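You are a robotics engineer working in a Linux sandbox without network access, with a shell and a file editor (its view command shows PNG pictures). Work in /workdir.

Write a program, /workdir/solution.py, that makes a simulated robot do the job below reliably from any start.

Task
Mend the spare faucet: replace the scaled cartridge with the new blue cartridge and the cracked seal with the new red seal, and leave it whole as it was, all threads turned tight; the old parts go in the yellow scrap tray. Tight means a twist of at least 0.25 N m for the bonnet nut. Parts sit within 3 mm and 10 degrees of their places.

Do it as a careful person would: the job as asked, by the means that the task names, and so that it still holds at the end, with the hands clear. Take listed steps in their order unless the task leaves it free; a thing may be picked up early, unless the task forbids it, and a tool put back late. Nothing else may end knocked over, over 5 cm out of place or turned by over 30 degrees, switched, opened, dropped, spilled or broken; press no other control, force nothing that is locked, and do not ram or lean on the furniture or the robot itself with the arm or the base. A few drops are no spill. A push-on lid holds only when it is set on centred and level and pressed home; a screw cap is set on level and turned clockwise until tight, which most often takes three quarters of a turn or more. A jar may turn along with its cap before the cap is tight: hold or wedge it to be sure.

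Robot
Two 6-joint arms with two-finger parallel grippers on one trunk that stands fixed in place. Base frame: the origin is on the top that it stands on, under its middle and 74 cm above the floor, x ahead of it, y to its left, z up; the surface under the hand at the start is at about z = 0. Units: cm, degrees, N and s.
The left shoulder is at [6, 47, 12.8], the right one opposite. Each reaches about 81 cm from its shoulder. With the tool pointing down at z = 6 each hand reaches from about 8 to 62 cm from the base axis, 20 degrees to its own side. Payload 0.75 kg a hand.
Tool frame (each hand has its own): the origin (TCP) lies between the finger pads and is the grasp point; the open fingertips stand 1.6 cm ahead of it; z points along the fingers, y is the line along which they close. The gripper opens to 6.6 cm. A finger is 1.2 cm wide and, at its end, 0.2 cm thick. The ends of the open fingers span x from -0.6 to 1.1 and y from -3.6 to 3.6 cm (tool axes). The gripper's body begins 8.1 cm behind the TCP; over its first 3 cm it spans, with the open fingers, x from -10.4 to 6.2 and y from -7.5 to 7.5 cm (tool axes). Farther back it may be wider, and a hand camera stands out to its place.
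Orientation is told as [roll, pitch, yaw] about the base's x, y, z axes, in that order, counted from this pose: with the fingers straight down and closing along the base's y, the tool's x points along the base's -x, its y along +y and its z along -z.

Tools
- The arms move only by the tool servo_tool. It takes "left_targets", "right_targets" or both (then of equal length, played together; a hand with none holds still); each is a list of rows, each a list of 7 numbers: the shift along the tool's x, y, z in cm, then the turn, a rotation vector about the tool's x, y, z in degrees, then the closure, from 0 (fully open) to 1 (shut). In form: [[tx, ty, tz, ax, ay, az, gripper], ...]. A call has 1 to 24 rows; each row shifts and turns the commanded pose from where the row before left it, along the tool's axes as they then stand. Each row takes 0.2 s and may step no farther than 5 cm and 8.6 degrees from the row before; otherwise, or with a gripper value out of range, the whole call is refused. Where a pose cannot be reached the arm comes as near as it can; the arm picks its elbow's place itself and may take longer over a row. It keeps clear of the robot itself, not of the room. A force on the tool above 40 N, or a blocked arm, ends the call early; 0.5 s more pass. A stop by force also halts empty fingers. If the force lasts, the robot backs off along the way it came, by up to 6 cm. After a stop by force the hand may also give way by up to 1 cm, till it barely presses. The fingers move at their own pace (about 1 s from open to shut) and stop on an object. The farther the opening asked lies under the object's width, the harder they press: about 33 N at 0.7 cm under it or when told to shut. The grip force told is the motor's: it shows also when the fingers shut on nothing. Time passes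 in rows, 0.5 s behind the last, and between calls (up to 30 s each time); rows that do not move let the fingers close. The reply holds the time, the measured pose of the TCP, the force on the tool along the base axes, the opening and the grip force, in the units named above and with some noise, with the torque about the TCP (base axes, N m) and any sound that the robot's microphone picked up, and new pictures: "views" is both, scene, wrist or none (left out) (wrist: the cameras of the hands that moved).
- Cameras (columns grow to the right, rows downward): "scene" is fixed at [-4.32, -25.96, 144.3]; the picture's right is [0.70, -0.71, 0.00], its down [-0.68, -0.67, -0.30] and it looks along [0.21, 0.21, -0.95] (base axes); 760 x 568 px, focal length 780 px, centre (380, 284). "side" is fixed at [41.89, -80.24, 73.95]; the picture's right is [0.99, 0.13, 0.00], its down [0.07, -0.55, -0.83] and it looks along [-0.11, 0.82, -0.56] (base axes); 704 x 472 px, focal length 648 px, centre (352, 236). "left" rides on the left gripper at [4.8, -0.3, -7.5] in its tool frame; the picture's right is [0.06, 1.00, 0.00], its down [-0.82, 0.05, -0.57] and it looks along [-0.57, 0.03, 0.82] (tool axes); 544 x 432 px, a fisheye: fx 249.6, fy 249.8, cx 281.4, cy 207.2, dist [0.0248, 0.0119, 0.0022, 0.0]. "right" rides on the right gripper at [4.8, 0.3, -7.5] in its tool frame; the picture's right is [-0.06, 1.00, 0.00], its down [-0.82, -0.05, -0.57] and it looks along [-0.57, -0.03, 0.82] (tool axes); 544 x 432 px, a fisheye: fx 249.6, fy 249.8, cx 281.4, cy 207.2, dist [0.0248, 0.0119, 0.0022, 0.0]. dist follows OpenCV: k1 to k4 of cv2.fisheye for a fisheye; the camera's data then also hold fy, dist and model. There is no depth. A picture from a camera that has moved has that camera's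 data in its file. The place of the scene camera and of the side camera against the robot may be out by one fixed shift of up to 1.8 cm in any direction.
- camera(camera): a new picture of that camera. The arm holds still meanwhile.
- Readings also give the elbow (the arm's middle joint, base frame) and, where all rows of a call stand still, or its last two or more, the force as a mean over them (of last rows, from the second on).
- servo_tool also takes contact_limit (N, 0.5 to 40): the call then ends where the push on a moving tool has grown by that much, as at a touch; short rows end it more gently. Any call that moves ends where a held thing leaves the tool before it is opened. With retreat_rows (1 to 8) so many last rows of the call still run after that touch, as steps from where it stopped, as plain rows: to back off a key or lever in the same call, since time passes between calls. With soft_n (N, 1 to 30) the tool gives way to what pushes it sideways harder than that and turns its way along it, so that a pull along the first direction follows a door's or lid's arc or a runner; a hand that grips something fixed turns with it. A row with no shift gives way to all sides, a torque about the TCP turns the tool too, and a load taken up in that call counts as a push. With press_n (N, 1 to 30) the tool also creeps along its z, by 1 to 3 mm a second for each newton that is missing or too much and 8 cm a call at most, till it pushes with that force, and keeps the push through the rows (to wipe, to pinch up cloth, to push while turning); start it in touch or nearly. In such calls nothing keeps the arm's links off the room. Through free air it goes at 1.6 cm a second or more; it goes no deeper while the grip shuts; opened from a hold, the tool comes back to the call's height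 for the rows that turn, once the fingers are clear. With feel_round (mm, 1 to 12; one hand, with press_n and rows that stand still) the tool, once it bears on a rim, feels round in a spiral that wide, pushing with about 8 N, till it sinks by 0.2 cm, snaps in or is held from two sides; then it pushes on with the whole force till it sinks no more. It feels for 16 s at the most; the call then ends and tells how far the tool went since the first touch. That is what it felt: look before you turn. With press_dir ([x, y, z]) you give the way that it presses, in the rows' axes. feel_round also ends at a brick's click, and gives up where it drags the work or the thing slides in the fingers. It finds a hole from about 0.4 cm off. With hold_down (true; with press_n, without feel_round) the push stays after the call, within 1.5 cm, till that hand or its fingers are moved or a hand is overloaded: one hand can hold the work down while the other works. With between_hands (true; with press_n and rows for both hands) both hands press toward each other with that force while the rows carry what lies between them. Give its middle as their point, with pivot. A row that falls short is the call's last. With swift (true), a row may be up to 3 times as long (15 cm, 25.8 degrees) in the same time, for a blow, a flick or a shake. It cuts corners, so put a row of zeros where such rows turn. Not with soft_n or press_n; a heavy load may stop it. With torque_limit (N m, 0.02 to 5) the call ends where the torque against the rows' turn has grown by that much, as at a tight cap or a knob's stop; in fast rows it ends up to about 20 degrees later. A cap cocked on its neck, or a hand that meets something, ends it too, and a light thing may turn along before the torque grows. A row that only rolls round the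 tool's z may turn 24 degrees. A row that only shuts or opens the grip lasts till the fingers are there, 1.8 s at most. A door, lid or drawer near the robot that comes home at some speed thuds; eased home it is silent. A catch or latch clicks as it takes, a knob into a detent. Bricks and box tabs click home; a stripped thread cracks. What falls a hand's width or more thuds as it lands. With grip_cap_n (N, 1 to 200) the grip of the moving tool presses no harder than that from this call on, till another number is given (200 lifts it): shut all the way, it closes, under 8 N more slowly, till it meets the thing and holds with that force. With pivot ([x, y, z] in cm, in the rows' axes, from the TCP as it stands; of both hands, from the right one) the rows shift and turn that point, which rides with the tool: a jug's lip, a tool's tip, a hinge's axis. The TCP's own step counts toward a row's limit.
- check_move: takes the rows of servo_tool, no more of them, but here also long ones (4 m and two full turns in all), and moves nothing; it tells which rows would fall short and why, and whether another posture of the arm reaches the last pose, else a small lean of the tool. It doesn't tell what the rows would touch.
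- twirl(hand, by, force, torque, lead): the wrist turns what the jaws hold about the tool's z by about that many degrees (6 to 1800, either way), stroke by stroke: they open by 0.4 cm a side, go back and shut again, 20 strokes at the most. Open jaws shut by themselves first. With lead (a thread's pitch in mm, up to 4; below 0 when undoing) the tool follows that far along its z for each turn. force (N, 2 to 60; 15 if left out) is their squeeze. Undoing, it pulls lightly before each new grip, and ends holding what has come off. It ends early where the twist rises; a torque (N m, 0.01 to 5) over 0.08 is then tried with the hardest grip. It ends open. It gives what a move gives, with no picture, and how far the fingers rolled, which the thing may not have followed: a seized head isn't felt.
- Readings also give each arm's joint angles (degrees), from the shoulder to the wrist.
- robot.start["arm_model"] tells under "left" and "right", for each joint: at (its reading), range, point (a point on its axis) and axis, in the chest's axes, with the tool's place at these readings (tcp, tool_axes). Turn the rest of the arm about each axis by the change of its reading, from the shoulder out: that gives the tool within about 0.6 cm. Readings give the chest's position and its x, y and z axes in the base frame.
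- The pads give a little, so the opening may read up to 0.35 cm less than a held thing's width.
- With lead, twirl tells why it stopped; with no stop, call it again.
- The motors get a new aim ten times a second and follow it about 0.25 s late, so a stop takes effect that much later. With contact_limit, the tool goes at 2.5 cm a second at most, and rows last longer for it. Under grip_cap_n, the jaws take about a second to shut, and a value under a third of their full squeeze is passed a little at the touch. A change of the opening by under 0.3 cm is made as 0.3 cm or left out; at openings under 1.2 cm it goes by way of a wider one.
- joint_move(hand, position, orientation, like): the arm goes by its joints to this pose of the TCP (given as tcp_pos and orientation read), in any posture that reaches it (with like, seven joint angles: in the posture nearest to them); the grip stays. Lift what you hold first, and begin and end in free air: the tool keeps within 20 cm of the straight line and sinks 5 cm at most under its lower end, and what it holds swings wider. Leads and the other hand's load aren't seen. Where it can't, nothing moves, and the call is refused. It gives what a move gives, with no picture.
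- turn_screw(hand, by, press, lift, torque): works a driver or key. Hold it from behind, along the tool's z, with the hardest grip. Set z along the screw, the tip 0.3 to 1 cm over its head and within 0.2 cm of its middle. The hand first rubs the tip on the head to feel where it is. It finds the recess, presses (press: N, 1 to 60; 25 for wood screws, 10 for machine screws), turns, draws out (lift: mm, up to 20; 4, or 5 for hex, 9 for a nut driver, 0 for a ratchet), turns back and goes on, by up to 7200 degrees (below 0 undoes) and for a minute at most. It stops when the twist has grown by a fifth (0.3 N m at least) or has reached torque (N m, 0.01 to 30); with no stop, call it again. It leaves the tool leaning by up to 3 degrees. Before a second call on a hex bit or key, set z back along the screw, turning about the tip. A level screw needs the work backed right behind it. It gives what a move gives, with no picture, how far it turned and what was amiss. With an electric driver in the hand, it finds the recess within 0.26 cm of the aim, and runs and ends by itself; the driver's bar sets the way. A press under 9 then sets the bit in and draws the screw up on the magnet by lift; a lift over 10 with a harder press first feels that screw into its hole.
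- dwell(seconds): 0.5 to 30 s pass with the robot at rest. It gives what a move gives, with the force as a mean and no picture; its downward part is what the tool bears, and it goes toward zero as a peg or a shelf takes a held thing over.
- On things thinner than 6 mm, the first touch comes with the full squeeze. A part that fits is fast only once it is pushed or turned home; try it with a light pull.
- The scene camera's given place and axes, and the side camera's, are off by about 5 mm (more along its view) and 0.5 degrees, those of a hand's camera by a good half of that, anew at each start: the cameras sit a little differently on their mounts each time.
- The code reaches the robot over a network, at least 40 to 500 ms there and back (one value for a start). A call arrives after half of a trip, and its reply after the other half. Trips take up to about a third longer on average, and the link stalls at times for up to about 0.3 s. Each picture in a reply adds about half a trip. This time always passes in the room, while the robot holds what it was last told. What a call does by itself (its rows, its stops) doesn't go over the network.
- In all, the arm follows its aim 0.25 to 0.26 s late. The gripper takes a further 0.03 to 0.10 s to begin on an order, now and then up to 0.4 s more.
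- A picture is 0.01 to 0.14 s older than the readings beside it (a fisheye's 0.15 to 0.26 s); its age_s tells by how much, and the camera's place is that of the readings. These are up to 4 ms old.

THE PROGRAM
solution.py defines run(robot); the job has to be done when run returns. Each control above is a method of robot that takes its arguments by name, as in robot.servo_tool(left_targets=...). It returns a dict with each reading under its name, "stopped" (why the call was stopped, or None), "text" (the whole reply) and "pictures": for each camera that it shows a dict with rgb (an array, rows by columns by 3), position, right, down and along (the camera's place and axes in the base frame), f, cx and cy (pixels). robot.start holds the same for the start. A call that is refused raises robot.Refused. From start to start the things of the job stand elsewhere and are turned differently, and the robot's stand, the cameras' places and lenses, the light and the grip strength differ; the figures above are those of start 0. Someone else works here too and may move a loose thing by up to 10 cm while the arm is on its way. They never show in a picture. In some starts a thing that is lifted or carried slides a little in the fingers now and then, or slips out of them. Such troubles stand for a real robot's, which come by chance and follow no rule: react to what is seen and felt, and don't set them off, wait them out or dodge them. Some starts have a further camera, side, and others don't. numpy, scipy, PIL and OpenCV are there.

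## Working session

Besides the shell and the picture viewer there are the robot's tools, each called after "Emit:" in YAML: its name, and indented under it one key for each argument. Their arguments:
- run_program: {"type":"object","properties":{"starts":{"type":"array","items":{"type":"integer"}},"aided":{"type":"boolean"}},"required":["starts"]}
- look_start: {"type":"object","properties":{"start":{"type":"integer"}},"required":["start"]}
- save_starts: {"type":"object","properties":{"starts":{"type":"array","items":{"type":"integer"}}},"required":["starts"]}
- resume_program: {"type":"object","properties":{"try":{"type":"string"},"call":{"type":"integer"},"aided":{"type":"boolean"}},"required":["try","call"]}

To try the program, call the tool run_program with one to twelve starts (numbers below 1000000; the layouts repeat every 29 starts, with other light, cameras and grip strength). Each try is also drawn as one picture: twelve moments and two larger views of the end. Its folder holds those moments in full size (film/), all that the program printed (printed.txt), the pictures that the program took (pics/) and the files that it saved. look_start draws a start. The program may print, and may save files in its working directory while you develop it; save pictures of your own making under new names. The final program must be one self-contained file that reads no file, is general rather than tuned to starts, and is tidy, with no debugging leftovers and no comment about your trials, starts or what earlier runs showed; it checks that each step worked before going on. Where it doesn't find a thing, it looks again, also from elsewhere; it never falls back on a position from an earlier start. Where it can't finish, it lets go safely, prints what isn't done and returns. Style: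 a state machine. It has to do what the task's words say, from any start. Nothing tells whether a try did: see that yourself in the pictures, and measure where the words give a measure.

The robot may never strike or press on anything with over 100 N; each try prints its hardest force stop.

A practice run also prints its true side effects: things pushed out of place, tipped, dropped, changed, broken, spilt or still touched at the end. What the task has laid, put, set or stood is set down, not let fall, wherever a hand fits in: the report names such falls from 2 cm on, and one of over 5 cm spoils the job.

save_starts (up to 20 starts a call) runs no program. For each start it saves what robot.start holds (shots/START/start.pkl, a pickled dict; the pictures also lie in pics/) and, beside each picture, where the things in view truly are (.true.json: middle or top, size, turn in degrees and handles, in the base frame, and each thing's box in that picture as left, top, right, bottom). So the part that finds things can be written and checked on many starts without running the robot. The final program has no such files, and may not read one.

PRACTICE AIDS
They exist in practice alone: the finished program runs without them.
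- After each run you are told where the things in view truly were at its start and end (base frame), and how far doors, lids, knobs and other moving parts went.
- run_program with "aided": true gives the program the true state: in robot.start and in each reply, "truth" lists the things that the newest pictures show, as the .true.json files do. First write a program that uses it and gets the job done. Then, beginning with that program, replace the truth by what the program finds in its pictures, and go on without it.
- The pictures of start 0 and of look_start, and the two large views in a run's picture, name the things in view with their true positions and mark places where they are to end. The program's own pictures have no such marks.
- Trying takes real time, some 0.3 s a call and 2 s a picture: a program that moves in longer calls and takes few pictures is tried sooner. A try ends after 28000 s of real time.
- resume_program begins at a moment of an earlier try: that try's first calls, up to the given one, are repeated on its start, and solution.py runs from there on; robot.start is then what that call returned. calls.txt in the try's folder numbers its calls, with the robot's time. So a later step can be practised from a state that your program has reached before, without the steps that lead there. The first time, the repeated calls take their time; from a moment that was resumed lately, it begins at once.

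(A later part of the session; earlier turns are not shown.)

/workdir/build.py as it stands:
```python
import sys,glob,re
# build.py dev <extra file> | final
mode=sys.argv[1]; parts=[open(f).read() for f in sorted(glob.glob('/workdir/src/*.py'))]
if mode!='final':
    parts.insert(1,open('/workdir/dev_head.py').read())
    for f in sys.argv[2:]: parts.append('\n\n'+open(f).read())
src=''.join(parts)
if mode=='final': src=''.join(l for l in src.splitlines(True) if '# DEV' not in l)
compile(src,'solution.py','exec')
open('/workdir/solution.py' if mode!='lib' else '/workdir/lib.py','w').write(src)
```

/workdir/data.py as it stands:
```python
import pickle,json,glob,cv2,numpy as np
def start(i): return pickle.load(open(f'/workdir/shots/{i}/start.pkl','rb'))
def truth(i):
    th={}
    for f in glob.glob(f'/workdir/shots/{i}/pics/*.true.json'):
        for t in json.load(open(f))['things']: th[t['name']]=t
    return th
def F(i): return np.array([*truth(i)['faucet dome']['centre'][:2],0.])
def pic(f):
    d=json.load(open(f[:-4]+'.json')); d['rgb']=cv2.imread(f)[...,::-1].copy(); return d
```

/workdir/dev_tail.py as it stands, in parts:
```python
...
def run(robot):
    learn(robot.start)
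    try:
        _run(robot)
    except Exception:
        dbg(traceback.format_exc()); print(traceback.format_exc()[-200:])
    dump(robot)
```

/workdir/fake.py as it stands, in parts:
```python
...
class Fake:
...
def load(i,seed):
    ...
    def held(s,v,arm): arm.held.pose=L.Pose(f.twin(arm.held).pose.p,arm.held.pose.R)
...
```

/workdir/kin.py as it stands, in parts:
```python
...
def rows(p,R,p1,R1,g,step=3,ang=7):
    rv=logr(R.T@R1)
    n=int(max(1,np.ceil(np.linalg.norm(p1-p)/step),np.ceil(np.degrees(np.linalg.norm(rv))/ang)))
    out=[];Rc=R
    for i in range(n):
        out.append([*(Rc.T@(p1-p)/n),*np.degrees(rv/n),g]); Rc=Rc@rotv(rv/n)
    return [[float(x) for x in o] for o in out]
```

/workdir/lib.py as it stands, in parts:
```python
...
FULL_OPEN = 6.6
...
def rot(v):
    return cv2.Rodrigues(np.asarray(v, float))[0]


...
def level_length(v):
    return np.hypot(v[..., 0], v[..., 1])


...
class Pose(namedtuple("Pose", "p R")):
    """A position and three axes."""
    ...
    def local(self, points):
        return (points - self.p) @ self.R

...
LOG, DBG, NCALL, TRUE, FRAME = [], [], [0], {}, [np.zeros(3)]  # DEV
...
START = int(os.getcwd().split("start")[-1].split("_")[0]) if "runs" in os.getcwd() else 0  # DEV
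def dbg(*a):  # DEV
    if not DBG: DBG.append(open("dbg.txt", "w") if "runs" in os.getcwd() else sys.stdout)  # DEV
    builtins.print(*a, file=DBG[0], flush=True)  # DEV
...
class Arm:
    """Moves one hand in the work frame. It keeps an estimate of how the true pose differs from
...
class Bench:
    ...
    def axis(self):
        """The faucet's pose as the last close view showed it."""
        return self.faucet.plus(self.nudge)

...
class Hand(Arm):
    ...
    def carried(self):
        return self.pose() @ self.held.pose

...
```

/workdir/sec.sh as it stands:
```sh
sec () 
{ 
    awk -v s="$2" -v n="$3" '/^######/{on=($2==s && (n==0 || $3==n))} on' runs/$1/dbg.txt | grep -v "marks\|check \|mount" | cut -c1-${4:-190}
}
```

```bash
cd /workdir && for r in 019_start290 019_start292 020_start326 020_start341; do echo "--- $r"; grep -n -B9 -A1 "cracked seal slipped" runs/$r/dbg.txt | cut -c1-230; done
```

```text
--- 019_start290
245-  settle [-0.21  0.26 -0.1 ] [ 0.76  0.42 -0.02]
246-  settle [-0.05  0.07  0.03] [ 0.1  -0.05 -0.01]
247-  settled [-0.05  0.07  0.03]
248-== reached 0.24: [ 0.08 -0.16  0.04] t 288.4 #151 l [ 0.11 -0.15 14.39] h-52 l30 w 3.69 F [-1.0, 0.1, -1.7] -0.04
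249-== seized cracked seal t 289.9 #152 l [ 0.18 -0.14 14.49] h-52 l30 w 2.89 F [0.1, 0.6, -0.1] 0.04
250-  marks left [91 50  0] change [ 0.01  0.01 -0.01] [-0.   -0.03  0.03] of 147 surprise 0.0
251-  held cracked seal 0.62 [-0.03  0.13 14.46] tilt 2.8 slid [ 0.02 -0.   -0.02] T [ 0.   0.1 14.4] 8/2
252-  gauge scaled cartridge 0.54 [0.03 0.01 8.43] tilt 0.3 T [0.05 0.09 8.5 ] 2/0
253-   TEXT #155 ['stopped in row 5 (left hand): the held thing left the tool; the commanded pose is now the measured one']
254:TROUBLE scrap_seal the cracked seal slipped from the hand
255-###### scrap_seal 2 t 294.5 #155
--- 019_start292
181-  held cracked seal 0.65 [ 0.04  0.29 17.16] tilt 2.6 slid [ 0.   -0.01 -0.02] T [ 0.   0.2 17.1] 0/2
182-== pulled off t 215.6 #115 l [ 0.1   0.23 19.2 ] h-59 l31 w 2.9 F [0.5, -1.1, -6.7] 0.02
183-  check [ 5.42 22.46 20.71] every row is in reach
184-  chose 0 of 45 room 9.9 twist 0
185-  marks left [39  0 47] change [0.14 0.05 0.07] [ 0.2  -0.24  0.06] of 115 surprise 0.6
186-  TRAY 0.44 0.43 [ 9.6  20.19  0.94] -90 0.78 [ 8.13 20.66  0.84] -0 0.78 [ 8.12 20.66  0.84] -0 T [ 8.  20.5  0.9] 0/0
187-  check [ 9.29 21.23  3.27] every row is in reach
188-  chose 315 of 440 room 1.2 twist 71
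189-   TEXT #119 ['heard: thud', 'stopped in row 6 (left hand): the held thing left the tool; the commanded pose is now the measured one']
190:TROUBLE scrap_seal the cracked seal slipped from the hand
191-###### scrap_seal 2 t 223.0 #119
--- 020_start326
165-  marks left [80 49  0] change [-0.06 -0.04 -0.01] [ 0.03  0.02 -0.22] of 135 surprise 0.5
166-  held cracked seal 0.50 [ 0.09 -0.06 14.17] tilt 2.5 slid [-0.05  0.03 -0.04] T [ 0.3  0.  14.1] 3/2
167-  gauge scaled cartridge 0.46 [-0.01 -0.01  8.51] tilt 0.5 T [ 0.05 -0.11  8.5 ] 2/0
168-  marks left [120  47   0] change [ 0.02  0.   -0.04] [ 0.01 -0.05  0.14] of 181 surprise 0.2
169-  held cracked seal 0.59 [ 0.23 -0.09 17.14] tilt 2.8 slid [0.   0.   0.01] T [ 0.3  0.  17.1] 3/3
170-== pulled off t 176.8 #107 l [ 0.08  0.1  19.13] h-55 l31 w 2.89 F [2.0, -1.1, -6.1] -0.01
171-  check [ 5.3  22.34 20.71] every row is in reach
172-  chose 0 of 45 room 9.9 twist 0
173-   TEXT #109 ['heard: thud', 'stopped in row 9 (left hand): the held thing left the tool; the commanded pose is now the measured one']
174:TROUBLE scrap_seal the cracked seal slipped from the hand
175-###### scrap_seal 2 t 180.1 #109
--- 020_start341
173-  held cracked seal 0.65 [ 0.08  0.16 17.32] tilt 2.4 slid [-0.    0.01  0.01] T [ 0.1  0.1 17.2] -3/3
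174-== pulled off t 185.4 #111 l [ 0.07  0.1  19.2 ] h-63 l31 w 2.9 F [0.8, -1.6, -5.5] -0.02
175-  check [ 5.6  22.72 20.71] every row is in reach
176-  chose 0 of 45 room 9.9 twist 0
177-  marks left [52  3 48] change [0.1  0.   0.04] [ 0.04 -0.29  0.03] of 126 surprise 0.3
178-  TRAY 0.83 0.80 [ 8.11 20.66  0.86] -0 0.49 [ 9.58 22.12  0.88] 90 0.80 [ 8.1  20.66  0.86] -0 T [ 8.  20.5  0.9] 0/0
179-  check [ 9.19 19.06  3.13] every row is in reach
180-  chose 291 of 440 room 0.8 twist 0
181-   TEXT #115 ['stopped in row 6 (left hand): the held thing left the tool; the commanded pose is now the measured one']
182:TROUBLE scrap_seal the cracked seal slipped from the hand
183-###### scrap_seal 2 t 190.2 #115
```

```bash
cd /workdir && cp -r src old/src_021 && cat > dev_slip.py <<'EOF'
# practice only: lets one part fall on purpose, to exercise the recovery
PLAN = {326: ("dome", "dome_on", "after", 0.5), 340: ("scaled cartridge", "scrap_cartridge", "long", 0.2), 341: ("lever", "lever_on", "long", 0.9),
        330: ("bonnet nut", "nut_on", "near", 0.9), 342: ("bonnet nut", "nut_off", "away", 1.2), 344: ("dome", "dome_off", "away", 1.2), 324: ("lever", "lever_on", "near", 0.7),
        334: ("new cartridge", "fit_cartridge", "near", 0.7), 337: ("new seal", "fit_seal", "near", 0.4), 345: ("scaled cartridge", "scrap_cartridge", "away", 0.7),
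        338: ("lever", "lever_off", "away", 2.5), 347: ("dome", "dome_on", "near", 1.7)}
NOW = {"state": None, "done": False, "long": False}
_send = Arm.send
def send(self, rows, **options):
    plan = PLAN.get(START)
    if self.reply["t"] > 1150: raise RuntimeError("time cap")
    if plan and not NOW["done"] and self.held and self.held.name == plan[0] and NOW["state"] == plan[1] and not set(options) - {"views"}:
        length = np.linalg.norm(np.array(rows)[:, :3], axis=1).sum(); long = len(rows) >= 8 and length > 13
        cut = None
        if plan[2] in ("near", "away"):
            pose = self.pose()
            for k, row in enumerate(rows):
                for t in np.linspace(0.05, 1, 20):
                    there = pose @ Pose(np.array(row[:3]) * t, rot(np.radians(row[3:6]) * t))
                    off, was = level_length(self.bench.axis().local((there @ self.held.pose).p)), level_length(self.bench.axis().local(self.carried().p))
                    if cut is None and (was > 2 and off < plan[3] if plan[2] == "near" else was < 0.6 and long and off > plan[3]):
                        cut = [list(r) for r in rows[:k]] + [[v * t for v in row[:6]] + [row[6]], [0] * 6 + [row[6]]]
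                pose = there
        elif {"long": long, "first": length > 2, "after": level_length(self.pose().p) < 6 and length > 2.5 and not long}[plan[2]]:
            cut = [list(r) for r in rows[:max(1, int(len(rows) * plan[3]))]]
        if cut:
            NOW["done"] = True; wide = max(0.0, 1 - (self.width + 1.4) / FULL_OPEN)
            if len(cut) > 16: _send(self, cut[:10]); cut = cut[10:]
            try:
                return _send(self, cut + [[0] * 6 + [wide], [0] * 6 + [wide], [0] * 6 + [self.closure], [0] * 6 + [self.closure]])
            finally:
                dbg("FELL", plan, self.pose().p, self.width)
        NOW["long"] |= long
    return _send(self, rows, **options)
Arm.send = send
_entered = entered
def entered(job, state):
    NOW["state"] = state; _entered(job, state)
EOF
cat dev_tail.py; python3 build.py dev dev_tail.py dev_slip.py; cat > t50.py <<'EOF'
import fake, io, sys
for st in (330,342,344,324,334,337,345,338,347):
    L,f=fake.load(st%29,None); L.START=st; out=io.StringIO(); L.DBG[:]=[out]; so=sys.stdout; sys.stdout=io.StringIO()
    try: L.run(f)
    except Exception as e: print(e,file=so)
    sys.stdout=so; print(st,[l for l in out.getvalue().splitlines() if l.startswith('FELL')])
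EOF
OMP_NUM_THREADS=1 python3 t50.py
```

```text
def entered(job, state):
    dbg("######", state, job.visits[state], "t", max([h.reply["t"] for h in job.hands.values()], default=0), "#%d" % NCALL[0])
    LOG.append(("note", "state " + state))
_run = run
def run(robot):
    learn(robot.start)
    try:
        _run(robot)
    except Exception:
        dbg(traceback.format_exc()); print(traceback.format_exc()[-200:])
    dump(robot)
330 ["FELL ('bonnet nut', 'nut_on', 'near', 0.9) [-0.38  0.75 19.52] 4.430000000000001"]
342 ["FELL ('bonnet nut', 'nut_off', 'away', 1.2) [ 0.3  -1.19 19.32] 0.0"]
344 ["FELL ('dome', 'dome_off', 'away', 1.2) [ 0.1   1.29 20.41] 0.0"]
324 ["FELL ('lever', 'lever_on', 'near', 0.7) [-0.34  0.6  19.35] 2.9"]
334 ["FELL ('new cartridge', 'fit_cartridge', 'near', 0.7) [-0.3  -0.8  19.93] 0.8400000000000001"]
337 ["FELL ('new seal', 'fit_seal', 'near', 0.4) [-0.2  -0.35 18.76] 2.96"]
345 ["FELL ('scaled cartridge', 'scrap_cartridge', 'away', 0.7) [ 0.16  0.64 19.74] 0.8500000000000001"]
338 ["FELL ('lever', 'lever_off', 'away', 2.5) [-0.78  2.38 19.13] 0.0"]
347 ["FELL ('dome', 'dome_on', 'near', 1.7) [-0.76  1.52 20.62] 0.0"]
```

Emit:
run_program:
  starts: [326,340,341,330,342,344,324,334,337,345,338,347]
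  aided: true

```text
start 326: the program ran to its end; ended at 669 s after 418 calls; force stops 0; side effects: none; picture: runs/021_start326/film.png
truly, at the start (base frame, cm): new blue cartridge middle [29.4, -8.2, 4.7], turned -144.0 degrees; new red seal middle [30.5, -19.0, 1.9], turned 90.0 degrees; faucet dome middle [34.5, 5.0, 12.0], turned -90.0 degrees; spare faucet lever middle [31.3, 5.0, 15.8], turned -90.0 degrees; yellow scrap tray inside top [42.5, 25.5, 1.3], turned 90.0 degrees; spare faucet body middle [33.0, 5.0, 6.1], turned -90.0 degrees; faucet parts board middle [36.5, 5.0, 1.2], turned -90.0 degrees; yellow scrap tray middle [42.5, 25.5, 2.2], turned -90.0 degrees; faucet leaflet middle [62.4, 6.3, 13.3], turned -92.0 degrees; dental floss pack middle [40.5, 47.0, 1.2], turned -98.0 degrees
truly, at the end (base frame, cm): new blue cartridge middle [34.7, 5.0, 12.2], turned -88.0 degrees; new red seal middle [34.6, 5.0, 12.5], turned 91.0 degrees; faucet dome middle [34.6, 5.0, 12.0], turned -92.0 degrees; spare faucet lever middle [31.4, 4.9, 15.8], turned -89.0 degrees; scaled cartridge middle [41.0, 29.1, 5.1], turned -27.0 degrees; cracked seal middle [44.0, 24.9, 1.5], turned -60.0 degrees; yellow scrap tray inside top [42.6, 25.4, 1.3], turned 90.0 degrees; blue t-shirt middle [33.3, -55.6, 3.2], its own corners (two of the hem, then the upper outer ends) [[25.4, -56.0, 0.1], [32.6, -55.2, 0.1], [38.2, -65.4, 0.1], [27.8, -47.9, 0.1]], the middle of its top edge [41.7, -57.9, 0.5], 21% lying open; dental floss pack middle [40.5, 47.0, 1.2], turned -98.0 degrees; yellow scrap tray middle [42.6, 25.4, 2.2], turned -90.0 degrees; spare faucet body middle [33.1, 5.0, 6.1], turned -90.0 degrees
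put the dome on: the dome slipped from the hand
put the dome on: the left hand does not find the dome
The faucet is mended.

start 340: the program ran to its end; ended at 716 s after 422 calls; force stops 0; side effects: none; picture: runs/021_start340/film.png
truly, at the start (base frame, cm): new blue cartridge middle [36.8, -41.1, 3.8], turned 76.0 degrees; new red seal middle [30.5, -29.0, 1.9], turned 90.0 degrees; faucet dome middle [34.5, -5.0, 12.0], turned -90.0 degrees; spare faucet lever middle [31.4, -5.0, 15.8], turned -90.0 degrees; yellow scrap tray inside top [42.5, 15.5, 1.3], turned 90.0 degrees; dental floss pack middle [40.5, 37.0, 1.2], turned -98.0 degrees; spare faucet body middle [33.0, -5.0, 6.1], turned -90.0 degrees; faucet parts board middle [36.5, -5.0, 1.2], turned -90.0 degrees; yellow scrap tray middle [42.5, 15.5, 2.2], turned -90.0 degrees
truly, at the end (base frame, cm): new blue cartridge middle [34.7, -5.0, 12.2], turned -88.0 degrees; new red seal middle [34.6, -5.0, 12.5], turned 85.0 degrees; faucet dome middle [34.5, -5.0, 12.0], turned -92.0 degrees; spare faucet lever middle [31.4, -5.0, 15.8], turned -89.0 degrees; scaled cartridge middle [43.3, 18.4, 3.0], turned -96.0 degrees; cracked seal middle [42.1, 14.9, 1.5], turned -40.0 degrees; yellow scrap tray inside top [42.6, 15.5, 1.3], turned 90.0 degrees; dental floss pack middle [40.5, 37.0, 1.2], turned -98.0 degrees; blue t-shirt middle [33.3, -65.6, 3.2], its own corners (two of the hem, then the upper outer ends) [[25.4, -66.0, 0.1], [32.6, -65.2, 0.1], [38.3, -75.4, 0.1], [27.8, -57.9, 0.1]], the middle of its top edge [41.7, -67.8, 0.5], 21% lying open; yellow scrap tray middle [42.6, 15.5, 2.2], turned -90.0 degrees
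scrap the scaled cartridge: the scaled cartridge slipped from the hand
scrap the scaled cartridge: the left hand cannot get at the scaled cartridge
scrap the scaled cartridge: the right hand cannot get at the scaled cartridge
scrap the scaled cartridge: the left hand cannot get at the scaled cartridge
scrap the scaled cartridge: the right hand cannot get at the scaled cartridge
scrap the scaled cartridge: the left hand cannot get at the scaled cartridge
scrap the scaled cartridge: the right hand cannot get at the scaled cartridge
scrap the scaled cartridge: the left hand cannot get at the scaled cartridge
scrap the scaled cartridge: the right hand cannot get at the scaled cartridge
put the lever on: the lever does not go onto the faucet
The faucet is mended.

start 341: the program ran to its end; ended at 820 s after 401 calls; force stops 0; side effects: none; picture: runs/021_start341/film.png
truly, at the start (base frame, cm): new blue cartridge middle [22.4, -11.3, 4.7], turned 150.0 degrees; new red seal middle [25.5, -24.0, 1.9], turned 90.0 degrees; faucet dome middle [29.5, 0.0, 12.0], turned -90.0 degrees; spare faucet lever middle [26.3, 0.0, 15.8], turned -90.0 degrees; yellow scrap tray inside top [37.5, 20.5, 1.3], turned 90.0 degrees; spare faucet body middle [28.0, 0.0, 6.1], turned -90.0 degrees; faucet parts board middle [31.5, 0.0, 1.2], turned -90.0 degrees; yellow scrap tray middle [37.5, 20.5, 2.2], turned -90.0 degrees; faucet leaflet middle [56.9, -1.7, 13.3], turned -88.0 degrees; dental floss pack middle [35.5, 42.0, 1.2], turned -98.0 degrees
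truly, at the end (base frame, cm): new blue cartridge middle [29.6, 0.0, 12.2], turned -91.0 degrees; new red seal middle [29.5, 0.0, 12.5], turned 95.0 degrees; bonnet nut middle [29.5, 0.0, 11.6], turned -47.0 degrees; faucet dome middle [29.5, 0.0, 12.0], turned -86.0 degrees; spare faucet lever middle [31.3, 18.3, 2.1], turned 87.0 degrees; scaled cartridge middle [36.8, 22.8, 5.1], turned -37.0 degrees; cracked seal middle [38.8, 19.0, 1.5], turned -71.0 degrees; yellow scrap tray inside top [37.5, 20.5, 1.3], turned 90.0 degrees; dental floss pack middle [35.5, 42.0, 1.2], turned -98.0 degrees; blue t-shirt middle [28.3, -60.6, 3.2], its own corners (two of the hem, then the upper outer ends) [[20.4, -61.0, 0.1], [27.6, -60.2, 0.1], [33.3, -70.4, 0.1], [22.8, -52.9, 0.1]], the middle of its top edge [36.7, -62.8, 0.5], 21% lying open; yellow scrap tray middle [37.5, 20.5, 2.2], turned -90.0 degrees
put the lever on: the lever slipped from the hand
put the lever on: the left hand cannot get at the lever
put the lever on: the right hand cannot get at the lever
put the lever on: the left hand cannot get at the lever
put the lever on: the right hand cannot get at the lever
put the lever on: the left hand cannot get at the lever
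put the lever on: the right hand cannot get at the lever
put the lever on: the left hand cannot get at the lever
put the lever on: the right hand cannot get at the lever
put the lever on: the left hand cannot get at the lever
Not done: put the lever on; check the work

start 330: the program ran to its end; ended at 620 s after 342 calls; force stops 0; side effects: none; picture: runs/021_start330/film.png
truly, at the start (base frame, cm): new blue cartridge middle [34.0, -15.8, 4.7], turned 82.0 degrees; new red seal middle [25.5, -24.0, 1.9], turned 90.0 degrees; faucet dome middle [29.5, 0.0, 12.0], turned -90.0 degrees; spare faucet lever middle [26.3, 0.0, 15.8], turned -90.0 degrees; yellow scrap tray inside top [37.5, 20.5, 1.3], turned 90.0 degrees; spare faucet body middle [28.0, 0.0, 6.1], turned -90.0 degrees; yellow scrap tray middle [37.5, 20.5, 2.2], turned -90.0 degrees; faucet parts board middle [31.5, 0.0, 1.2], turned -90.0 degrees; faucet leaflet middle [58.8, 2.4, 13.3], turned -93.0 degrees; dental floss pack middle [35.5, 42.0, 1.2], turned -98.0 degrees
truly, at the end (base frame, cm): new blue cartridge middle [29.6, 0.0, 12.2], turned -90.0 degrees; new red seal middle [29.5, 0.0, 12.5], turned 91.0 degrees; faucet dome middle [29.5, 0.0, 12.0], turned -89.0 degrees; spare faucet lever middle [26.4, 0.0, 15.8], turned -90.0 degrees; scaled cartridge middle [39.9, 23.8, 5.1], turned -35.0 degrees; cracked seal middle [37.9, 19.8, 1.5], turned -40.0 degrees; yellow scrap tray inside top [37.6, 20.4, 1.3], turned 90.0 degrees; dental floss pack middle [35.5, 42.0, 1.2], turned -98.0 degrees; blue t-shirt middle [28.3, -60.6, 3.2], its own corners (two of the hem, then the upper outer ends) [[20.4, -61.0, 0.1], [27.6, -60.2, 0.1], [33.2, -70.4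, 0.1], [22.8, -52.9, 0.1]], the middle of its top edge [36.7, -62.9, 0.5], 21% lying open; yellow scrap tray middle [37.6, 20.4, 2.2], turned -90.0 degrees
put the nut on: the bonnet nut slipped from the hand
The faucet is mended.

start 342: the program ran to its end; ended at 835 s after 467 calls; force stops 0; side effects: none; picture: runs/021_start342/film.png
truly, at the start (base frame, cm): new blue cartridge middle [23.3, -27.9, 4.7], turned -116.0 degrees; new red seal middle [30.5, -34.0, 1.9], turned 90.0 degrees; faucet dome middle [34.5, -10.0, 12.0], turned -90.0 degrees; spare faucet lever middle [31.3, -10.0, 15.8], turned -90.0 degrees; scaled cartridge middle [34.7, -10.0, 12.2], turned -90.0 degrees; yellow scrap tray inside top [42.5, 10.5, 1.3], turned 90.0 degrees; spare faucet body middle [33.0, -10.0, 6.1], turned -90.0 degrees; faucet parts board middle [36.5, -10.0, 1.2], turned -90.0 degrees; dental floss pack middle [40.5, 32.0, 1.2], turned -98.0 degrees
truly, at the end (base frame, cm): new blue cartridge middle [34.8, -9.8, 12.2], turned -91.0 degrees; new red seal middle [34.6, -9.9, 12.5], turned 23.0 degrees; faucet dome middle [34.6, -9.8, 12.0], turned -88.0 degrees; spare faucet lever middle [31.5, -9.9, 15.8], turned -89.0 degrees; scaled cartridge middle [41.0, 13.6, 5.1], turned -43.0 degrees; cracked seal middle [43.8, 9.9, 1.5], turned -43.0 degrees; yellow scrap tray inside top [42.6, 10.6, 1.3], turned 90.0 degrees; dental floss pack middle [40.5, 32.0, 1.2], turned -98.0 degrees; blue t-shirt middle [33.3, -70.6, 3.2], its own corners (two of the hem, then the upper outer ends) [[25.4, -71.0, 0.1], [32.6, -70.2, 0.1], [38.2, -80.4, 0.1], [27.8, -62.9, 0.1]], the middle of its top edge [41.7, -72.9, 0.5], 21% lying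 open; spare faucet body middle [33.1, -9.8, 6.1], turned -90.0 degrees; faucet parts board middle [36.6, -9.9, 1.2], turned -90.0 degrees; yellow scrap tray middle [42.6, 10.6, 2.2], turned -90.0 degrees
take the nut off: the bonnet nut slipped from the hand
take the nut off: the bonnet nut cannot be got into the hand as it is needed
fit the new seal: the new seal has turned in the fingers
fit the new seal: the new seal has turned in the fingers
fit the new seal: the new seal slipped from the hand
The faucet is mended.

start 344: the program ran to its end; ended at 581 s after 299 calls; force stops 0; side effects: none; picture: runs/021_start344/film.png
truly, at the start (base frame, cm): new blue cartridge middle [39.2, -17.6, 4.7], turned -70.0 degrees; new red seal middle [30.5, -19.0, 1.9], turned 90.0 degrees; faucet dome middle [34.5, 5.0, 12.0], turned -90.0 degrees; spare faucet lever middle [31.3, 5.0, 15.8], turned -90.0 degrees; yellow scrap tray inside top [42.5, 25.5, 1.3], turned 90.0 degrees; spare faucet body middle [33.0, 5.0, 6.1], turned -90.0 degrees; yellow scrap tray middle [42.5, 25.5, 2.2], turned -90.0 degrees; faucet parts board middle [36.5, 5.0, 1.2], turned -90.0 degrees; faucet leaflet middle [63.7, 8.6, 13.3], turned -88.0 degrees; dental floss pack middle [40.5, 47.0, 1.2], turned -98.0 degrees
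truly, at the end (base frame, cm): new blue cartridge middle [39.2, -17.6, 4.7], turned -70.0 degrees; new red seal middle [30.5, -19.0, 1.9], turned 90.0 degrees; bonnet nut middle [34.5, 5.0, 11.6], turned -90.0 degrees; faucet dome middle [34.7, 5.7, 14.5], turned -69.0 degrees; spare faucet lever middle [30.9, 20.8, 1.7], turned -107.0 degrees; scaled cartridge middle [34.7, 5.0, 12.2], turned -90.0 degrees; yellow scrap tray inside top [42.5, 25.5, 1.3], turned 90.0 degrees; blue t-shirt middle [33.3, -55.6, 3.2], its own corners (two of the hem, then the upper outer ends) [[25.4, -56.0, 0.1], [32.6, -55.2, 0.1], [38.3, -65.4, 0.1], [27.8, -47.9, 0.1]], the middle of its top edge [41.7, -57.8, 0.5], 21% lying open; dental floss pack middle [40.5, 47.0, 1.2], turned -98.0 degrees; yellow scrap tray middle [42.5, 25.5, 2.2], turned -90.0 degrees; spare faucet body middle [33.0, 5.0, 6.1], turned -90.0 degrees
take the dome off: the dome slipped from the hand
take the dome off: the dome is not where it was
take the dome off: the left hand does not find the dome
take the dome off: the right hand does not find the dome
take the dome off: the left hand does not find the dome
take the dome off: the right hand does not find the dome
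take the dome off: the left hand does not find the dome
take the dome off: the right hand does not find the dome
take the dome off: the left hand does not find the dome
take the dome off: the right hand does not find the dome
Not done: take the dome off; undo the bonnet nut; take the nut off; scrap the cracked seal; scrap the scaled cartridge; fit the new cartridge; fit the new seal; put the nut on; tighten the nut; put the dome on; put the lever on; check the work

start 324: the program ran to its end; ended at 856 s after 476 calls; force stops 0; side effects: none; picture: runs/021_start324/film.png
truly, at the start (base frame, cm): new blue cartridge middle [41.7, -16.8, 4.7], turned -55.0 degrees; new red seal middle [30.5, -24.0, 1.9], turned 90.0 degrees; faucet dome middle [34.5, 0.0, 12.0], turned -90.0 degrees; spare faucet lever middle [31.3, 0.0, 15.8], turned -90.0 degrees; scaled cartridge middle [34.7, 0.0, 12.2], turned -90.0 degrees; yellow scrap tray inside top [42.5, 20.5, 1.3], turned 90.0 degrees; spare faucet body middle [33.0, 0.0, 6.1], turned -90.0 degrees; faucet parts board middle [36.5, 0.0, 1.2], turned -90.0 degrees; yellow scrap tray middle [42.5, 20.5, 2.2], turned -90.0 degrees; faucet leaflet middle [63.0, 2.4, 13.3], turned -89.0 degrees
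truly, at the end (base frame, cm): new blue cartridge middle [34.7, 0.2, 12.2], turned -89.0 degrees; faucet dome middle [34.6, 0.1, 12.0], turned -89.0 degrees; spare faucet lever middle [31.4, 0.1, 15.8], turned -89.0 degrees; scaled cartridge middle [44.0, 24.3, 5.1], turned -31.0 degrees; cracked seal middle [44.4, 19.8, 1.5], turned -65.0 degrees; yellow scrap tray inside top [42.6, 20.5, 1.3], turned 90.0 degrees; dental floss pack middle [40.5, 42.0, 1.2], turned -98.0 degrees; blue t-shirt middle [33.3, -60.6, 3.2], its own corners (two of the hem, then the upper outer ends) [[25.4, -61.0, 0.1], [32.6, -60.2, 0.1], [38.3, -70.4, 0.1], [27.8, -52.9, 0.1]], the middle of its top edge [41.7, -62.8, 0.5], 21% lying open; yellow scrap tray middle [42.6, 20.5, 2.2], turned -90.0 degrees
scrap the scaled cartridge: the scaled cartridge does not come down on its spot
put the lever on: the lever slipped from the hand
The faucet is mended.

start 334: the program ran to its end; ended at 778 s after 486 calls; force stops 0; side effects: none; picture: runs/021_start334/film.png
truly, at the start (base frame, cm): new blue cartridge middle [30.8, -1.7, 4.7], turned 66.0 degrees; new red seal middle [30.5, -14.0, 1.9], turned 90.0 degrees; faucet dome middle [34.5, 10.0, 12.0], turned -90.0 degrees; spare faucet lever middle [31.3, 10.0, 15.8], turned -90.0 degrees; scaled cartridge middle [34.7, 10.0, 12.2], turned -90.0 degrees; yellow scrap tray inside top [42.5, 30.5, 1.3], turned 90.0 degrees; blue t-shirt middle [33.3, -50.6, 3.2], its own corners (two of the hem, then the upper outer ends) [[25.4, -51.0, 0.1], [32.6, -50.2, 0.1], [38.2, -60.4, 0.1], [27.8, -42.9, 0.1]], the middle of its top edge [41.7, -52.9, 0.5], 21% lying open; yellow scrap tray middle [42.5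, 30.5, 2.2], turned -90.0 degrees; spare faucet body middle [33.0, 10.0, 6.1], turned -90.0 degrees; faucet parts board middle [36.5, 10.0, 1.2], turned -90.0 degrees; dental floss pack middle [40.5, 52.0, 1.2], turned -98.0 degrees; faucet leaflet middle [64.6, 9.2, 13.3], turned -90.0 degrees
truly, at the end (base frame, cm): new blue cartridge middle [34.6, 10.1, 12.2], turned -88.0 degrees; new red seal middle [34.5, 10.0, 12.5], turned 91.0 degrees; faucet dome middle [34.5, 10.1, 12.0], turned -96.0 degrees; spare faucet lever middle [31.3, 9.9, 15.8], turned -87.0 degrees; scaled cartridge middle [40.9, 34.3, 5.1], turned -20.0 degrees; cracked seal middle [43.8, 30.2, 1.5], turned -56.0 degrees; yellow scrap tray inside top [42.5, 30.5, 1.3], turned 90.0 degrees; blue t-shirt middle [33.3, -50.6, 3.2], its own corners (two of the hem, then the upper outer ends) [[25.4, -51.0, 0.1], [32.6, -50.2, 0.1], [38.2, -60.4, 0.1], [27.8, -42.9, 0.1]], the middle of its top edge [41.7, -52.9, 0.5], 21% lying open; dental floss pack middle [40.5, 52.0, 1.2], turned -98.0 degrees; yellow scrap tray middle [42.5, 30.5, 2.2], turned -90.0 degrees; spare faucet body middle [33.0, 10.1, 6.1], turned -90.0 degrees; faucet parts board middle [36.5, 10.0, 1.2], turned -90.0 degrees
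fit the new cartridge: the new cartridge slipped from the hand
fit the new cartridge: the new cartridge does not come down on its spot
fit the new cartridge: the new cartridge does not come down on its spot
fit the new cartridge: the new cartridge does not come down on its spot
fit the new cartridge: the new cartridge does not come down on its spot
fit the new cartridge: the new cartridge does not come down on its spot
fit the new cartridge: the new cartridge does not come down on its spot
fit the new cartridge: the new cartridge does not come down on its spot
fit the new cartridge: the new cartridge does not come down on its spot
put the nut on: the bonnet nut is not where it was
The faucet is mended.

start 337: the program ran to its end; ended at 552 s after 358 calls; force stops 0; side effects: none; picture: runs/021_start337/film.png
truly, at the start (base frame, cm): new blue cartridge middle [17.5, -23.2, 1.6], turned -91.0 degrees; new red seal middle [30.5, -24.0, 1.9], turned 90.0 degrees; faucet dome middle [34.5, 0.0, 12.0], turned -90.0 degrees; spare faucet lever middle [31.3, 0.0, 15.8], turned -90.0 degrees; yellow scrap tray inside top [42.5, 20.5, 1.3], turned 90.0 degrees; spare faucet body middle [33.0, 0.0, 6.1], turned -90.0 degrees; faucet parts board middle [36.5, 0.0, 1.2], turned -90.0 degrees; yellow scrap tray middle [42.5, 20.5, 2.2], turned -90.0 degrees; faucet leaflet middle [64.6, -0.8, 13.3], turned -89.0 degrees
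truly, at the end (base frame, cm): new blue cartridge middle [34.8, -0.1, 12.2], turned -90.0 degrees; new red seal middle [34.6, 0.0, 12.5], turned 104.0 degrees; faucet dome middle [34.6, -0.1, 12.0], turned -88.0 degrees; spare faucet lever middle [31.4, 0.0, 15.8], turned -91.0 degrees; scaled cartridge middle [41.1, 24.2, 5.1], turned -32.0 degrees; cracked seal middle [44.1, 19.7, 1.5], turned -65.0 degrees; yellow scrap tray inside top [42.6, 20.5, 1.3], turned 90.0 degrees; dental floss pack middle [40.5, 42.0, 1.2], turned -98.0 degrees; blue t-shirt middle [33.3, -60.6, 3.2], its own corners (two of the hem, then the upper outer ends) [[25.4, -61.0, 0.1], [32.6, -60.2, 0.1], [38.3, -70.4, 0.1], [27.8, -52.9, 0.1]], the middle of its top edge [41.7, -62.8, 0.5], 21% lying open; yellow scrap tray middle [42.6, 20.5, 2.2], turned -90.0 degrees
fit the new seal: the new seal slipped from the hand
The faucet is mended.

start 345: the simulator could not run this start; take another

start 338: the program ran to its end; ended at 167 s after 83 calls; force stops 0; side effects: none; picture: runs/021_start338/film.png
truly, at the start (base frame, cm): new blue cartridge middle [35.1, -12.1, 4.7], turned 123.0 degrees; new red seal middle [25.5, -24.0, 1.9], turned 90.0 degrees; faucet dome middle [29.5, 0.0, 12.0], turned -90.0 degrees; spare faucet lever middle [26.3, 0.0, 15.8], turned -90.0 degrees; scaled cartridge middle [29.7, 0.0, 12.2], turned -90.0 degrees; yellow scrap tray inside top [37.5, 20.5, 1.3], turned 90.0 degrees; spare faucet body middle [28.0, 0.0, 6.1], turned -90.0 degrees; faucet parts board middle [31.5, 0.0, 1.2], turned -90.0 degrees; yellow scrap tray middle [37.5, 20.5, 2.2], turned -90.0 degrees; faucet leaflet middle [58.0, -2.0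, 13.3], turned -89.0 degrees; dental floss pack middle [35.5, 42.0, 1.2], turned -98.0 degrees
truly, at the end (base frame, cm): new blue cartridge middle [35.1, -12.1, 4.7], turned 123.0 degrees; new red seal middle [25.5, -24.0, 1.9], turned 90.0 degrees; bonnet nut middle [29.5, 0.0, 11.6], turned -90.0 degrees; faucet dome middle [29.5, 0.0, 12.0], turned -90.0 degrees; spare faucet lever middle [11.3, 11.4, 1.1], turned 80.0 degrees; scaled cartridge middle [29.7, 0.0, 12.2], turned -90.0 degrees; yellow scrap tray inside top [37.5, 20.5, 1.3], turned 90.0 degrees; dental floss pack middle [35.5, 42.0, 1.2], turned -98.0 degrees; blue t-shirt middle [28.3, -60.6, 3.2], its own corners (two of the hem, then the upper outer ends) [[20.4, -61.0, 0.1], [27.6, -60.2, 0.1], [33.2, -70.4, 0.1], [22.8, -52.9, 0.1]], the middle of its top edge [36.7, -62.9, 0.5], 21% lying open; yellow scrap tray middle [37.5, 20.5, 2.2], turned -90.0 degrees
take the lever off: the lever slipped from the hand
take the lever off: the lever was missed
take the lever off: the lever was missed
take the lever off: the lever was missed
take the lever off: there is no room to set the lever down
take the lever off: there is no room to set the lever down
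take the lever off: there is no room to set the lever down
take the lever off: there is no room to set the lever down
take the lever off: there is no room to set the lever down
take the lever off: there is no room to set the lever down
while letting go: there is no room to set the lever down
Not done: take the lever off; take the dome off; undo the bonnet nut; take the nut off; scrap the cracked seal; scrap the scaled cartridge; fit the new cartridge; fit the new seal; put the nut on; tighten the nut; put the dome on; put the lever on; check the work

start 347: the program ran to its end; ended at 741 s after 419 calls; force stops 0; side effects: fc old seal is still touched; picture: runs/021_start347/film.png
truly, at the start (base frame, cm): new blue cartridge middle [34.9, -25.5, 4.7], turned 83.0 degrees; new red seal middle [25.5, -24.0, 1.9], turned 90.0 degrees; faucet dome middle [29.5, 0.0, 12.0], turned -90.0 degrees; spare faucet lever middle [26.3, 0.0, 15.8], turned -90.0 degrees; yellow scrap tray inside top [37.5, 20.5, 1.3], turned 90.0 degrees; spare faucet body middle [28.0, 0.0, 6.1], turned -90.0 degrees; faucet parts board middle [31.5, 0.0, 1.2], turned -90.0 degrees; yellow scrap tray middle [37.5, 20.5, 2.2], turned -90.0 degrees; faucet leaflet middle [57.9, 3.5, 13.3], turned -88.0 degrees; dental floss pack middle [35.5, 42.0, 1.2], turned -98.0 degrees
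truly, at the end (base frame, cm): new blue cartridge middle [34.8, -25.5, 4.7], turned 83.0 degrees; new red seal middle [25.5, -24.0, 1.9], turned 90.0 degrees; bonnet nut middle [41.8, 10.0, 2.3], turned -146.0 degrees; faucet dome middle [28.2, 25.4, 3.0], turned -39.0 degrees; spare faucet lever middle [25.1, 14.6, 1.7], turned -178.0 degrees; scaled cartridge middle [13.2, 21.4, 1.4], turned 8.0 degrees; cracked seal middle [20.1, 37.1, 23.9], turned -126.0 degrees; yellow scrap tray inside top [36.4, 20.6, 1.3], turned 88.0 degrees; dental floss pack middle [35.5, 42.0, 1.2], turned -98.0 degrees; blue t-shirt middle [28.3, -60.6, 3.2], its own corners (two of the hem, then the upper outer ends) [[20.4, -61.0, 0.1], [27.6, -60.2, 0.1], [33.3, -70.4, 0.1], [22.8, -52.9, 0.1]], the middle of its top edge [36.7, -62.8, 0.5], 21% lying open; yellow scrap tray middle [36.4, 20.6, 2.2], turned -92.0 degrees
scrap the cracked seal: the cracked seal does not come off alone
scrap the cracked seal: the cracked seal has slid in the fingers
scrap the cracked seal: the cracked seal slipped from the hand
scrap the cracked seal: the left hand does not find the cracked seal
scrap the cracked seal: the right hand cannot get at the cracked seal
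scrap the cracked seal: the cracked seal was missed
scrap the cracked seal: the left hand does not find the cracked seal
scrap the cracked seal: the right hand does not find the cracked seal
scrap the cracked seal: the left hand does not find the cracked seal
scrap the cracked seal: the right hand cannot get at the cracked seal
Not done: scrap the cracked seal; scrap the scaled cartridge; fit the new cartridge; fit the new seal; put the nut on; tighten the nut; put the dome on; put the lever on; check the work
```

```bash
cd /workdir; . ./sec.sh; sec 021_start347 scrap_seal 0 200 | grep -v "settle \[\|marks" | head -120
```

```text
###### scrap_seal 1 t 158.8 #83
  faucet 0.67 [-0.01  0.02] 0.3 shift [-0.01 -0.04 -0.07] T [0. 0.] 0
  faucet 0.60 [0.   0.01] 0.2 shift [-0.01  0.01 -0.04] T [0. 0.] 0
  settled [ 0.02 -0.02 -0.15]
  faucet 0.53 [0.01 0.03] 0.1 shift [-0.03  0.02 -0.  ] T [0. 0.] 0
  settled [-0.07  0.02  0.09]
== reached 0.60: [ 0.12 -0.16  0.03] t 173.4 #92 l [ 0.14 -0.16 14.73] h-62 l30 w 3.7 F [0.9, -1.7, 0.5] 0.02
  settled [ 0.04 -0.03 -0.03]
== reached 0.48: [-0.09  0.14 -0.07] t 178.2 #96 l [-0.07  0.14 14.51] h-63 l28 w 3.74 F [2.2, -3.7, 0.2] 0.03
  settled [ 0.02 -0.06  0.05]
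== reached 0.36: [-0.02 -0.02 -0.  ] t 185.6 #103 l [ 0.   -0.02 14.46] h-62 l29 w 3.74 F [-0.5, 0.5, -0.9] 0.02
  settled [-0.03 -0.07 -0.  ]
== reached 0.24: [ 0.01  0.14 -0.07] t 190.4 #107 l [ 0.03  0.14 14.28] h-62 l29 w 3.74 F [0.6, -2.4, 0.5] -0.03
  settled [-0.13 -0.07 -0.12]
== reached -0.01: [0.01 0.24 0.05] t 195.9 #112 l [ 0.03  0.24 14.14] h-62 l28 w 3.7 F [0.8, -0.2, -2.2] 0.03
== seized cracked seal t 197.5 #113 l [-0.02  0.22 14.15] h-62 l28 w 2.96 F [3.0, -5.5, 0.8] 0.0
  held cracked seal 0.35 [ 0.15 -0.07 14.37] tilt 0.9 slid [-0.06 -0.01 -0.03] T [ 0.1  0.  14.4] 3/3
  gauge scaled cartridge 0.49 [ 0.07 -0.   10.57] tilt 1.1 T [ 0.15 -0.11 10.5 ] 2/2
  lower [ 0.03  0.17 16.17] 1.92
  lower [ 0.02  0.12 15.97] 1.72
  lower [ 0.05  0.05 15.68] 1.43
  lower [ 0.07  0.03 15.46] 1.21
  lower [ 0.07 -0.01 15.24] 0.99
  lower [ 0.07 -0.1  15.17] 0.92
  lower [ 0.06 -0.11 15.14] 0.89
  settled [ 0.01 -0.02  0.06]
== reached 0.11: [-0.05  0.02 -0.1 ] t 211.0 #126 l [-0.04  0.   14.12] h-62 l30 w 3.85 F [-1.1, 1.9, -2.4] 0.01
== seized cracked seal t 212.5 #127 l [-0.02 -0.04 14.17] h-62 l30 w 2.96 F [-0.1, 1.0, 0.4] 0.03
  held cracked seal 0.31 [-0.13  0.04 14.34] tilt 1.9 slid [ 0.02 -0.01  0.02] T [-0.1  0.  14.3] 0/26
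  gauge scaled cartridge 0.56 [-0.03 -0.02 10.44] tilt 0.7 T [-0.15  0.1  10.5 ] 0/2
  lower [-0.15  0.09 16.22] 1.95
  lower [-0.1   0.06 16.18] 1.91
  lower [-0.11  0.03 16.04] 1.77
  lower [-0.09 -0.02 16.02] 1.75
  lower [-0.11 -0.04 15.7 ] 1.43
  lower [-0.1  -0.07 15.31] 1.04
  lower [-0.08 -0.06 15.02] 0.75
  settled [ 0.05  0.1  -0.11]
== reached 0.23: [-0.14  0.1  -0.14] t 226.8 #141 l [-0.14  0.09 14.2 ] h-62 l29 w 3.85 F [0.6, -0.9, -2.2] 0.01
== seized cracked seal t 228.4 #142 l [-0.1   0.17 14.21] h-62 l29 w 2.92 F [3.5, -5.1, 1.0] 0.02
  held cracked seal 0.31 [ 0.1  -0.11 14.69] tilt 1.5 slid [-0.13  0.01 -0.05] T [ 0.1 -0.2 14.6] -3/24
  gauge scaled cartridge 0.59 [ 0.04 -0.07 10.81] tilt 1.9 T [ 0.15 -0.09 10.8 ] -4/2
  lower [-0.03  0.12 16.5 ] 2.19
  lower [-0.02  0.09 16.21] 1.90
  lower [-0.01  0.07 15.85] 1.54
  lower [-0.02  0.02 15.61] 1.30
  lower [-0.    0.03 15.36] 1.05
  lower [-0.01  0.03 15.18] 0.88
  lower [ 0.01  0.   15.01] 0.70
TROUBLE scrap_seal the cracked seal does not come off alone
###### scrap_seal 2 t 239.0 #152
== find cracked seal t 239.0 #152 l [ 0.02 -0.03 14.67] h-62 l30 w 4.4 F [-2.9, 6.9, 0.1] -0.02
  faucet 0.43 [-0.    0.03] 0.2 shift [-0.02 -0.    0.01] T [0. 0.] 0
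  faucet 0.40 [0.   0.03] 0.3 shift [-0.08 -0.01  0.05] T [0. 0.] 0
  faucet 0.40 [-0.    0.04] 0.2 shift [-0.   -0.03  0.  ] T [0. 0.] 0
  settled [-0.04 -0.07 -0.08]
  faucet 0.32 [0.02 0.05] 0.1 shift [-0.03 -0.02 -0.03] T [0. 0.] 0
  settled [ 0.   -0.06 -0.07]
== reached 0.60: [-0.09  0.19 -0.01] t 249.4 #160 l [-0.05  0.18 14.69] h-62 l28 w 3.7 F [1.5, -4.1, -0.5] -0.05
  settled [-0.   -0.07  0.01]
== reached 0.48: [0.04 0.05 0.05] t 255.1 #165 l [ 0.08  0.04 14.64] h-62 l29 w 3.7 F [0.2, 1.6, -1.6] -0.01
  settled [ 0.09  0.03 -0.08]
== reached 0.36: [-0.18  0.21 -0.25] t 260.0 #169 l [-0.15  0.2  14.22] h-63 l28 w 3.7 F [2.7, -6.6, -0.2] -0.02
  settled [ 0.01 -0.05 -0.09]
== reached -0.15: [-0.08  0.2  -0.04] t 265.4 #174 l [-0.04  0.19 13.92] h-62 l28 w 3.7 F [-1.2, 1.6, -2.4] -0.02
== seized cracked seal t 267.1 #175 l [-0.08  0.24 13.96] h-62 l28 w 2.92 F [-2.1, 5.6, 0.1] -0.01
  held cracked seal 0.37 [-0.03  0.08 15.04] tilt 2.0 slid [ 0.06 -0.    0.01] T [ 0.   0.1 15. ] 27/2
  gauge scaled cartridge 0.53 [ 0.02 -0.02 11.08] tilt 1.0 T [ 0.05  0.01 11.2 ] -3/2
  lower [-0.11  0.26 16.72] 2.66
  lower [-0.1   0.18 16.72] 2.66
  lower [-0.1   0.17 16.69] 2.63
  lower [-0.06  0.12 16.69] 2.63
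  lower [-0.05  0.09 16.7 ] 2.64
  lower [-0.05  0.08 16.7 ] 2.64
  lower [-0.05  0.08 16.7 ] 2.64
  settled [-0.04  0.07  0.02]
== reached -0.03: [ 0.08 -0.08  0.01] t 281.2 #189 l [ 0.11 -0.1  14.09] h-62 l29 w 3.85 F [-1.4, 2.4, -2.0] -0.02
== seized cracked seal t 282.9 #190 l [ 0.34 -0.11 14.16] h-62 l29 w 2.85 F [1.7, -3.3, -0.8] 0.05
  held cracked seal 0.04 [ 0.05 -0.03 14.03] tilt 1.4 slid [-0.13 -0.   -0.06] T [-1.4  2.2 13.8] 29/53
  gauge scaled cartridge 0.20 [-0.04 -0.04  8.54] tilt 1.5 T [-1.24  2.14 11.2 ] -15/53
  held cracked seal 0.30 [ 0.09 -0.09 17.84] tilt 28.0 slid [-0.51  0.   -0.64] T [-1.4  2.2 16.9] 29/53
== pulled off t 287.6 #193 l [ 0.1  -0.1  18.85] h-62 l31 w 2.59 F [0.8, -1.7, -6.0] -0.01
  chose 0 of 45 room 9.9 twist 0
  TRAY 0.59 0.67 [ 8.13 20.65  0.85] 0 0.57 [ 9.6  21.82  0.88] 90 0.67 [ 8.13 20.65  0.85] -0 T [ 8.  20.5  0.9] 0/0
  chose 397 of 440 room 1.0 twist 106
  AFRESH [31  0  0] 70 [31  0  0] 70
  held cracked seal 0.38 [11.73 21.57  8.81] tilt 1.9 slid [ 1.19 -0.07  1.45] T [10.9 21.4 11.5] -67/9
TROUBLE scrap_seal the cracked seal has slid in the fingers
###### scrap_seal 3 t 296.0 #197
  chose 0 of 45 room 9.9 twist 0
  TRAY 0.61 0.69 [ 8.13 20.64  0.85] -0 0.42 [ 9.87 19.24  0.93] 90 0.69 [ 8.13 20.64  0.85] -0 T [ 8.  20.5  0.9] 0/0
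  chose 419 of 440 room 0.4 twist 102
   TEXT #201 ['stopped in row 12 (left hand): the held thing left the tool; the commanded pose is now the measured one']
TROUBLE scrap_seal the cracked seal slipped from the hand
###### scrap_seal 4 t 305.9 #201
== find cracked seal t 307.6 #202 l [ 7.19 22.64 12.12] h-118 l23 w 4.25 F [2.0, -1.9, 0.7] 0.0
  chose 0 of 45 room 6.2 twist 0
  SEARCH cracked seal 4 1 0.38 [ 5.69 22.21  2.78] 63/85 1 T [ 5.9 22.9  0.8] -115/86
  chose 1 of 45 room 5.5 twist 40
  SEARCH cracked seal 4 2 0.30 [ 6.   21.41  1.49] -1/0 0 T [ 5.9 22.9  0.8] -115/86
  chose 0 of 45 room 9.9 twist 48
  SEARCH cracked seal 18 1 0.48 [ 5.43 20.51  1.42] -2/0 0 T [ 5.9 22.9  0.8] -115/86
  chose 0 of 45 room 6.0 twist 0
  SEARCH cracked seal 4 1 0.28 [ 6.02 20.92  1.45] -1/0 0 T [ 5.9 22.9  0.8] -115/86
  chose 1 of 45 room 5.7 twist 40
  SEARCH cracked seal 4 2 0.28 [ 6.47 21.57  1.46] -0/0 0 T [ 5.9 22.9  0.8] -115/86
  chose 1 of 45 room 9.9 twist 12
  SEARCH cracked seal 18 1 0.40 [ 6.   20.98  1.44] -0/0 0 T [ 5.9 22.9  0.8] -115/86
  chose 0 of 45 room 6.1 twist 0
  SEARCH cracked seal 4 1 0.28 [ 5.85 18.8   1.45] -4/0 0 T [ 5.9 22.9  0.8] -115/86
  chose 1 of 45 room 5.9 twist 40
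  SEARCH cracked seal 4 2 0.34 [ 6.44 21.86  1.49] 0/0 0 T [ 5.9 22.9  0.8] -115/86
  chose 0 of 45 room 4.8 twist 72
  SEARCH cracked seal 4 3 0.32 [ 5.86 22.79  2.8 ] -112/90 True T [ 5.9 22.9  0.8] -115/86
  chose 0 of 45 room 9.9 twist 0
  SEARCH cracked seal 18 1 0.45 [ 6.24 21.52  1.46] -0/0 0 T [ 5.9 22.9  0.8] -115/86
  chose 0 of 45 room 6.0 twist 0
  SEARCH cracked seal 4 1 0.29 [ 5.81 20.8   1.46] 1/0 0 T [ 5.9 22.9  0.8] -115/86
  chose 1 of 45 room 5.6 twist 40
  SEARCH cracked seal 4 2 0.31 [ 6.46 21.53  1.45] 1/0 0 T [ 5.9 22.9  0.8] -115/86
```

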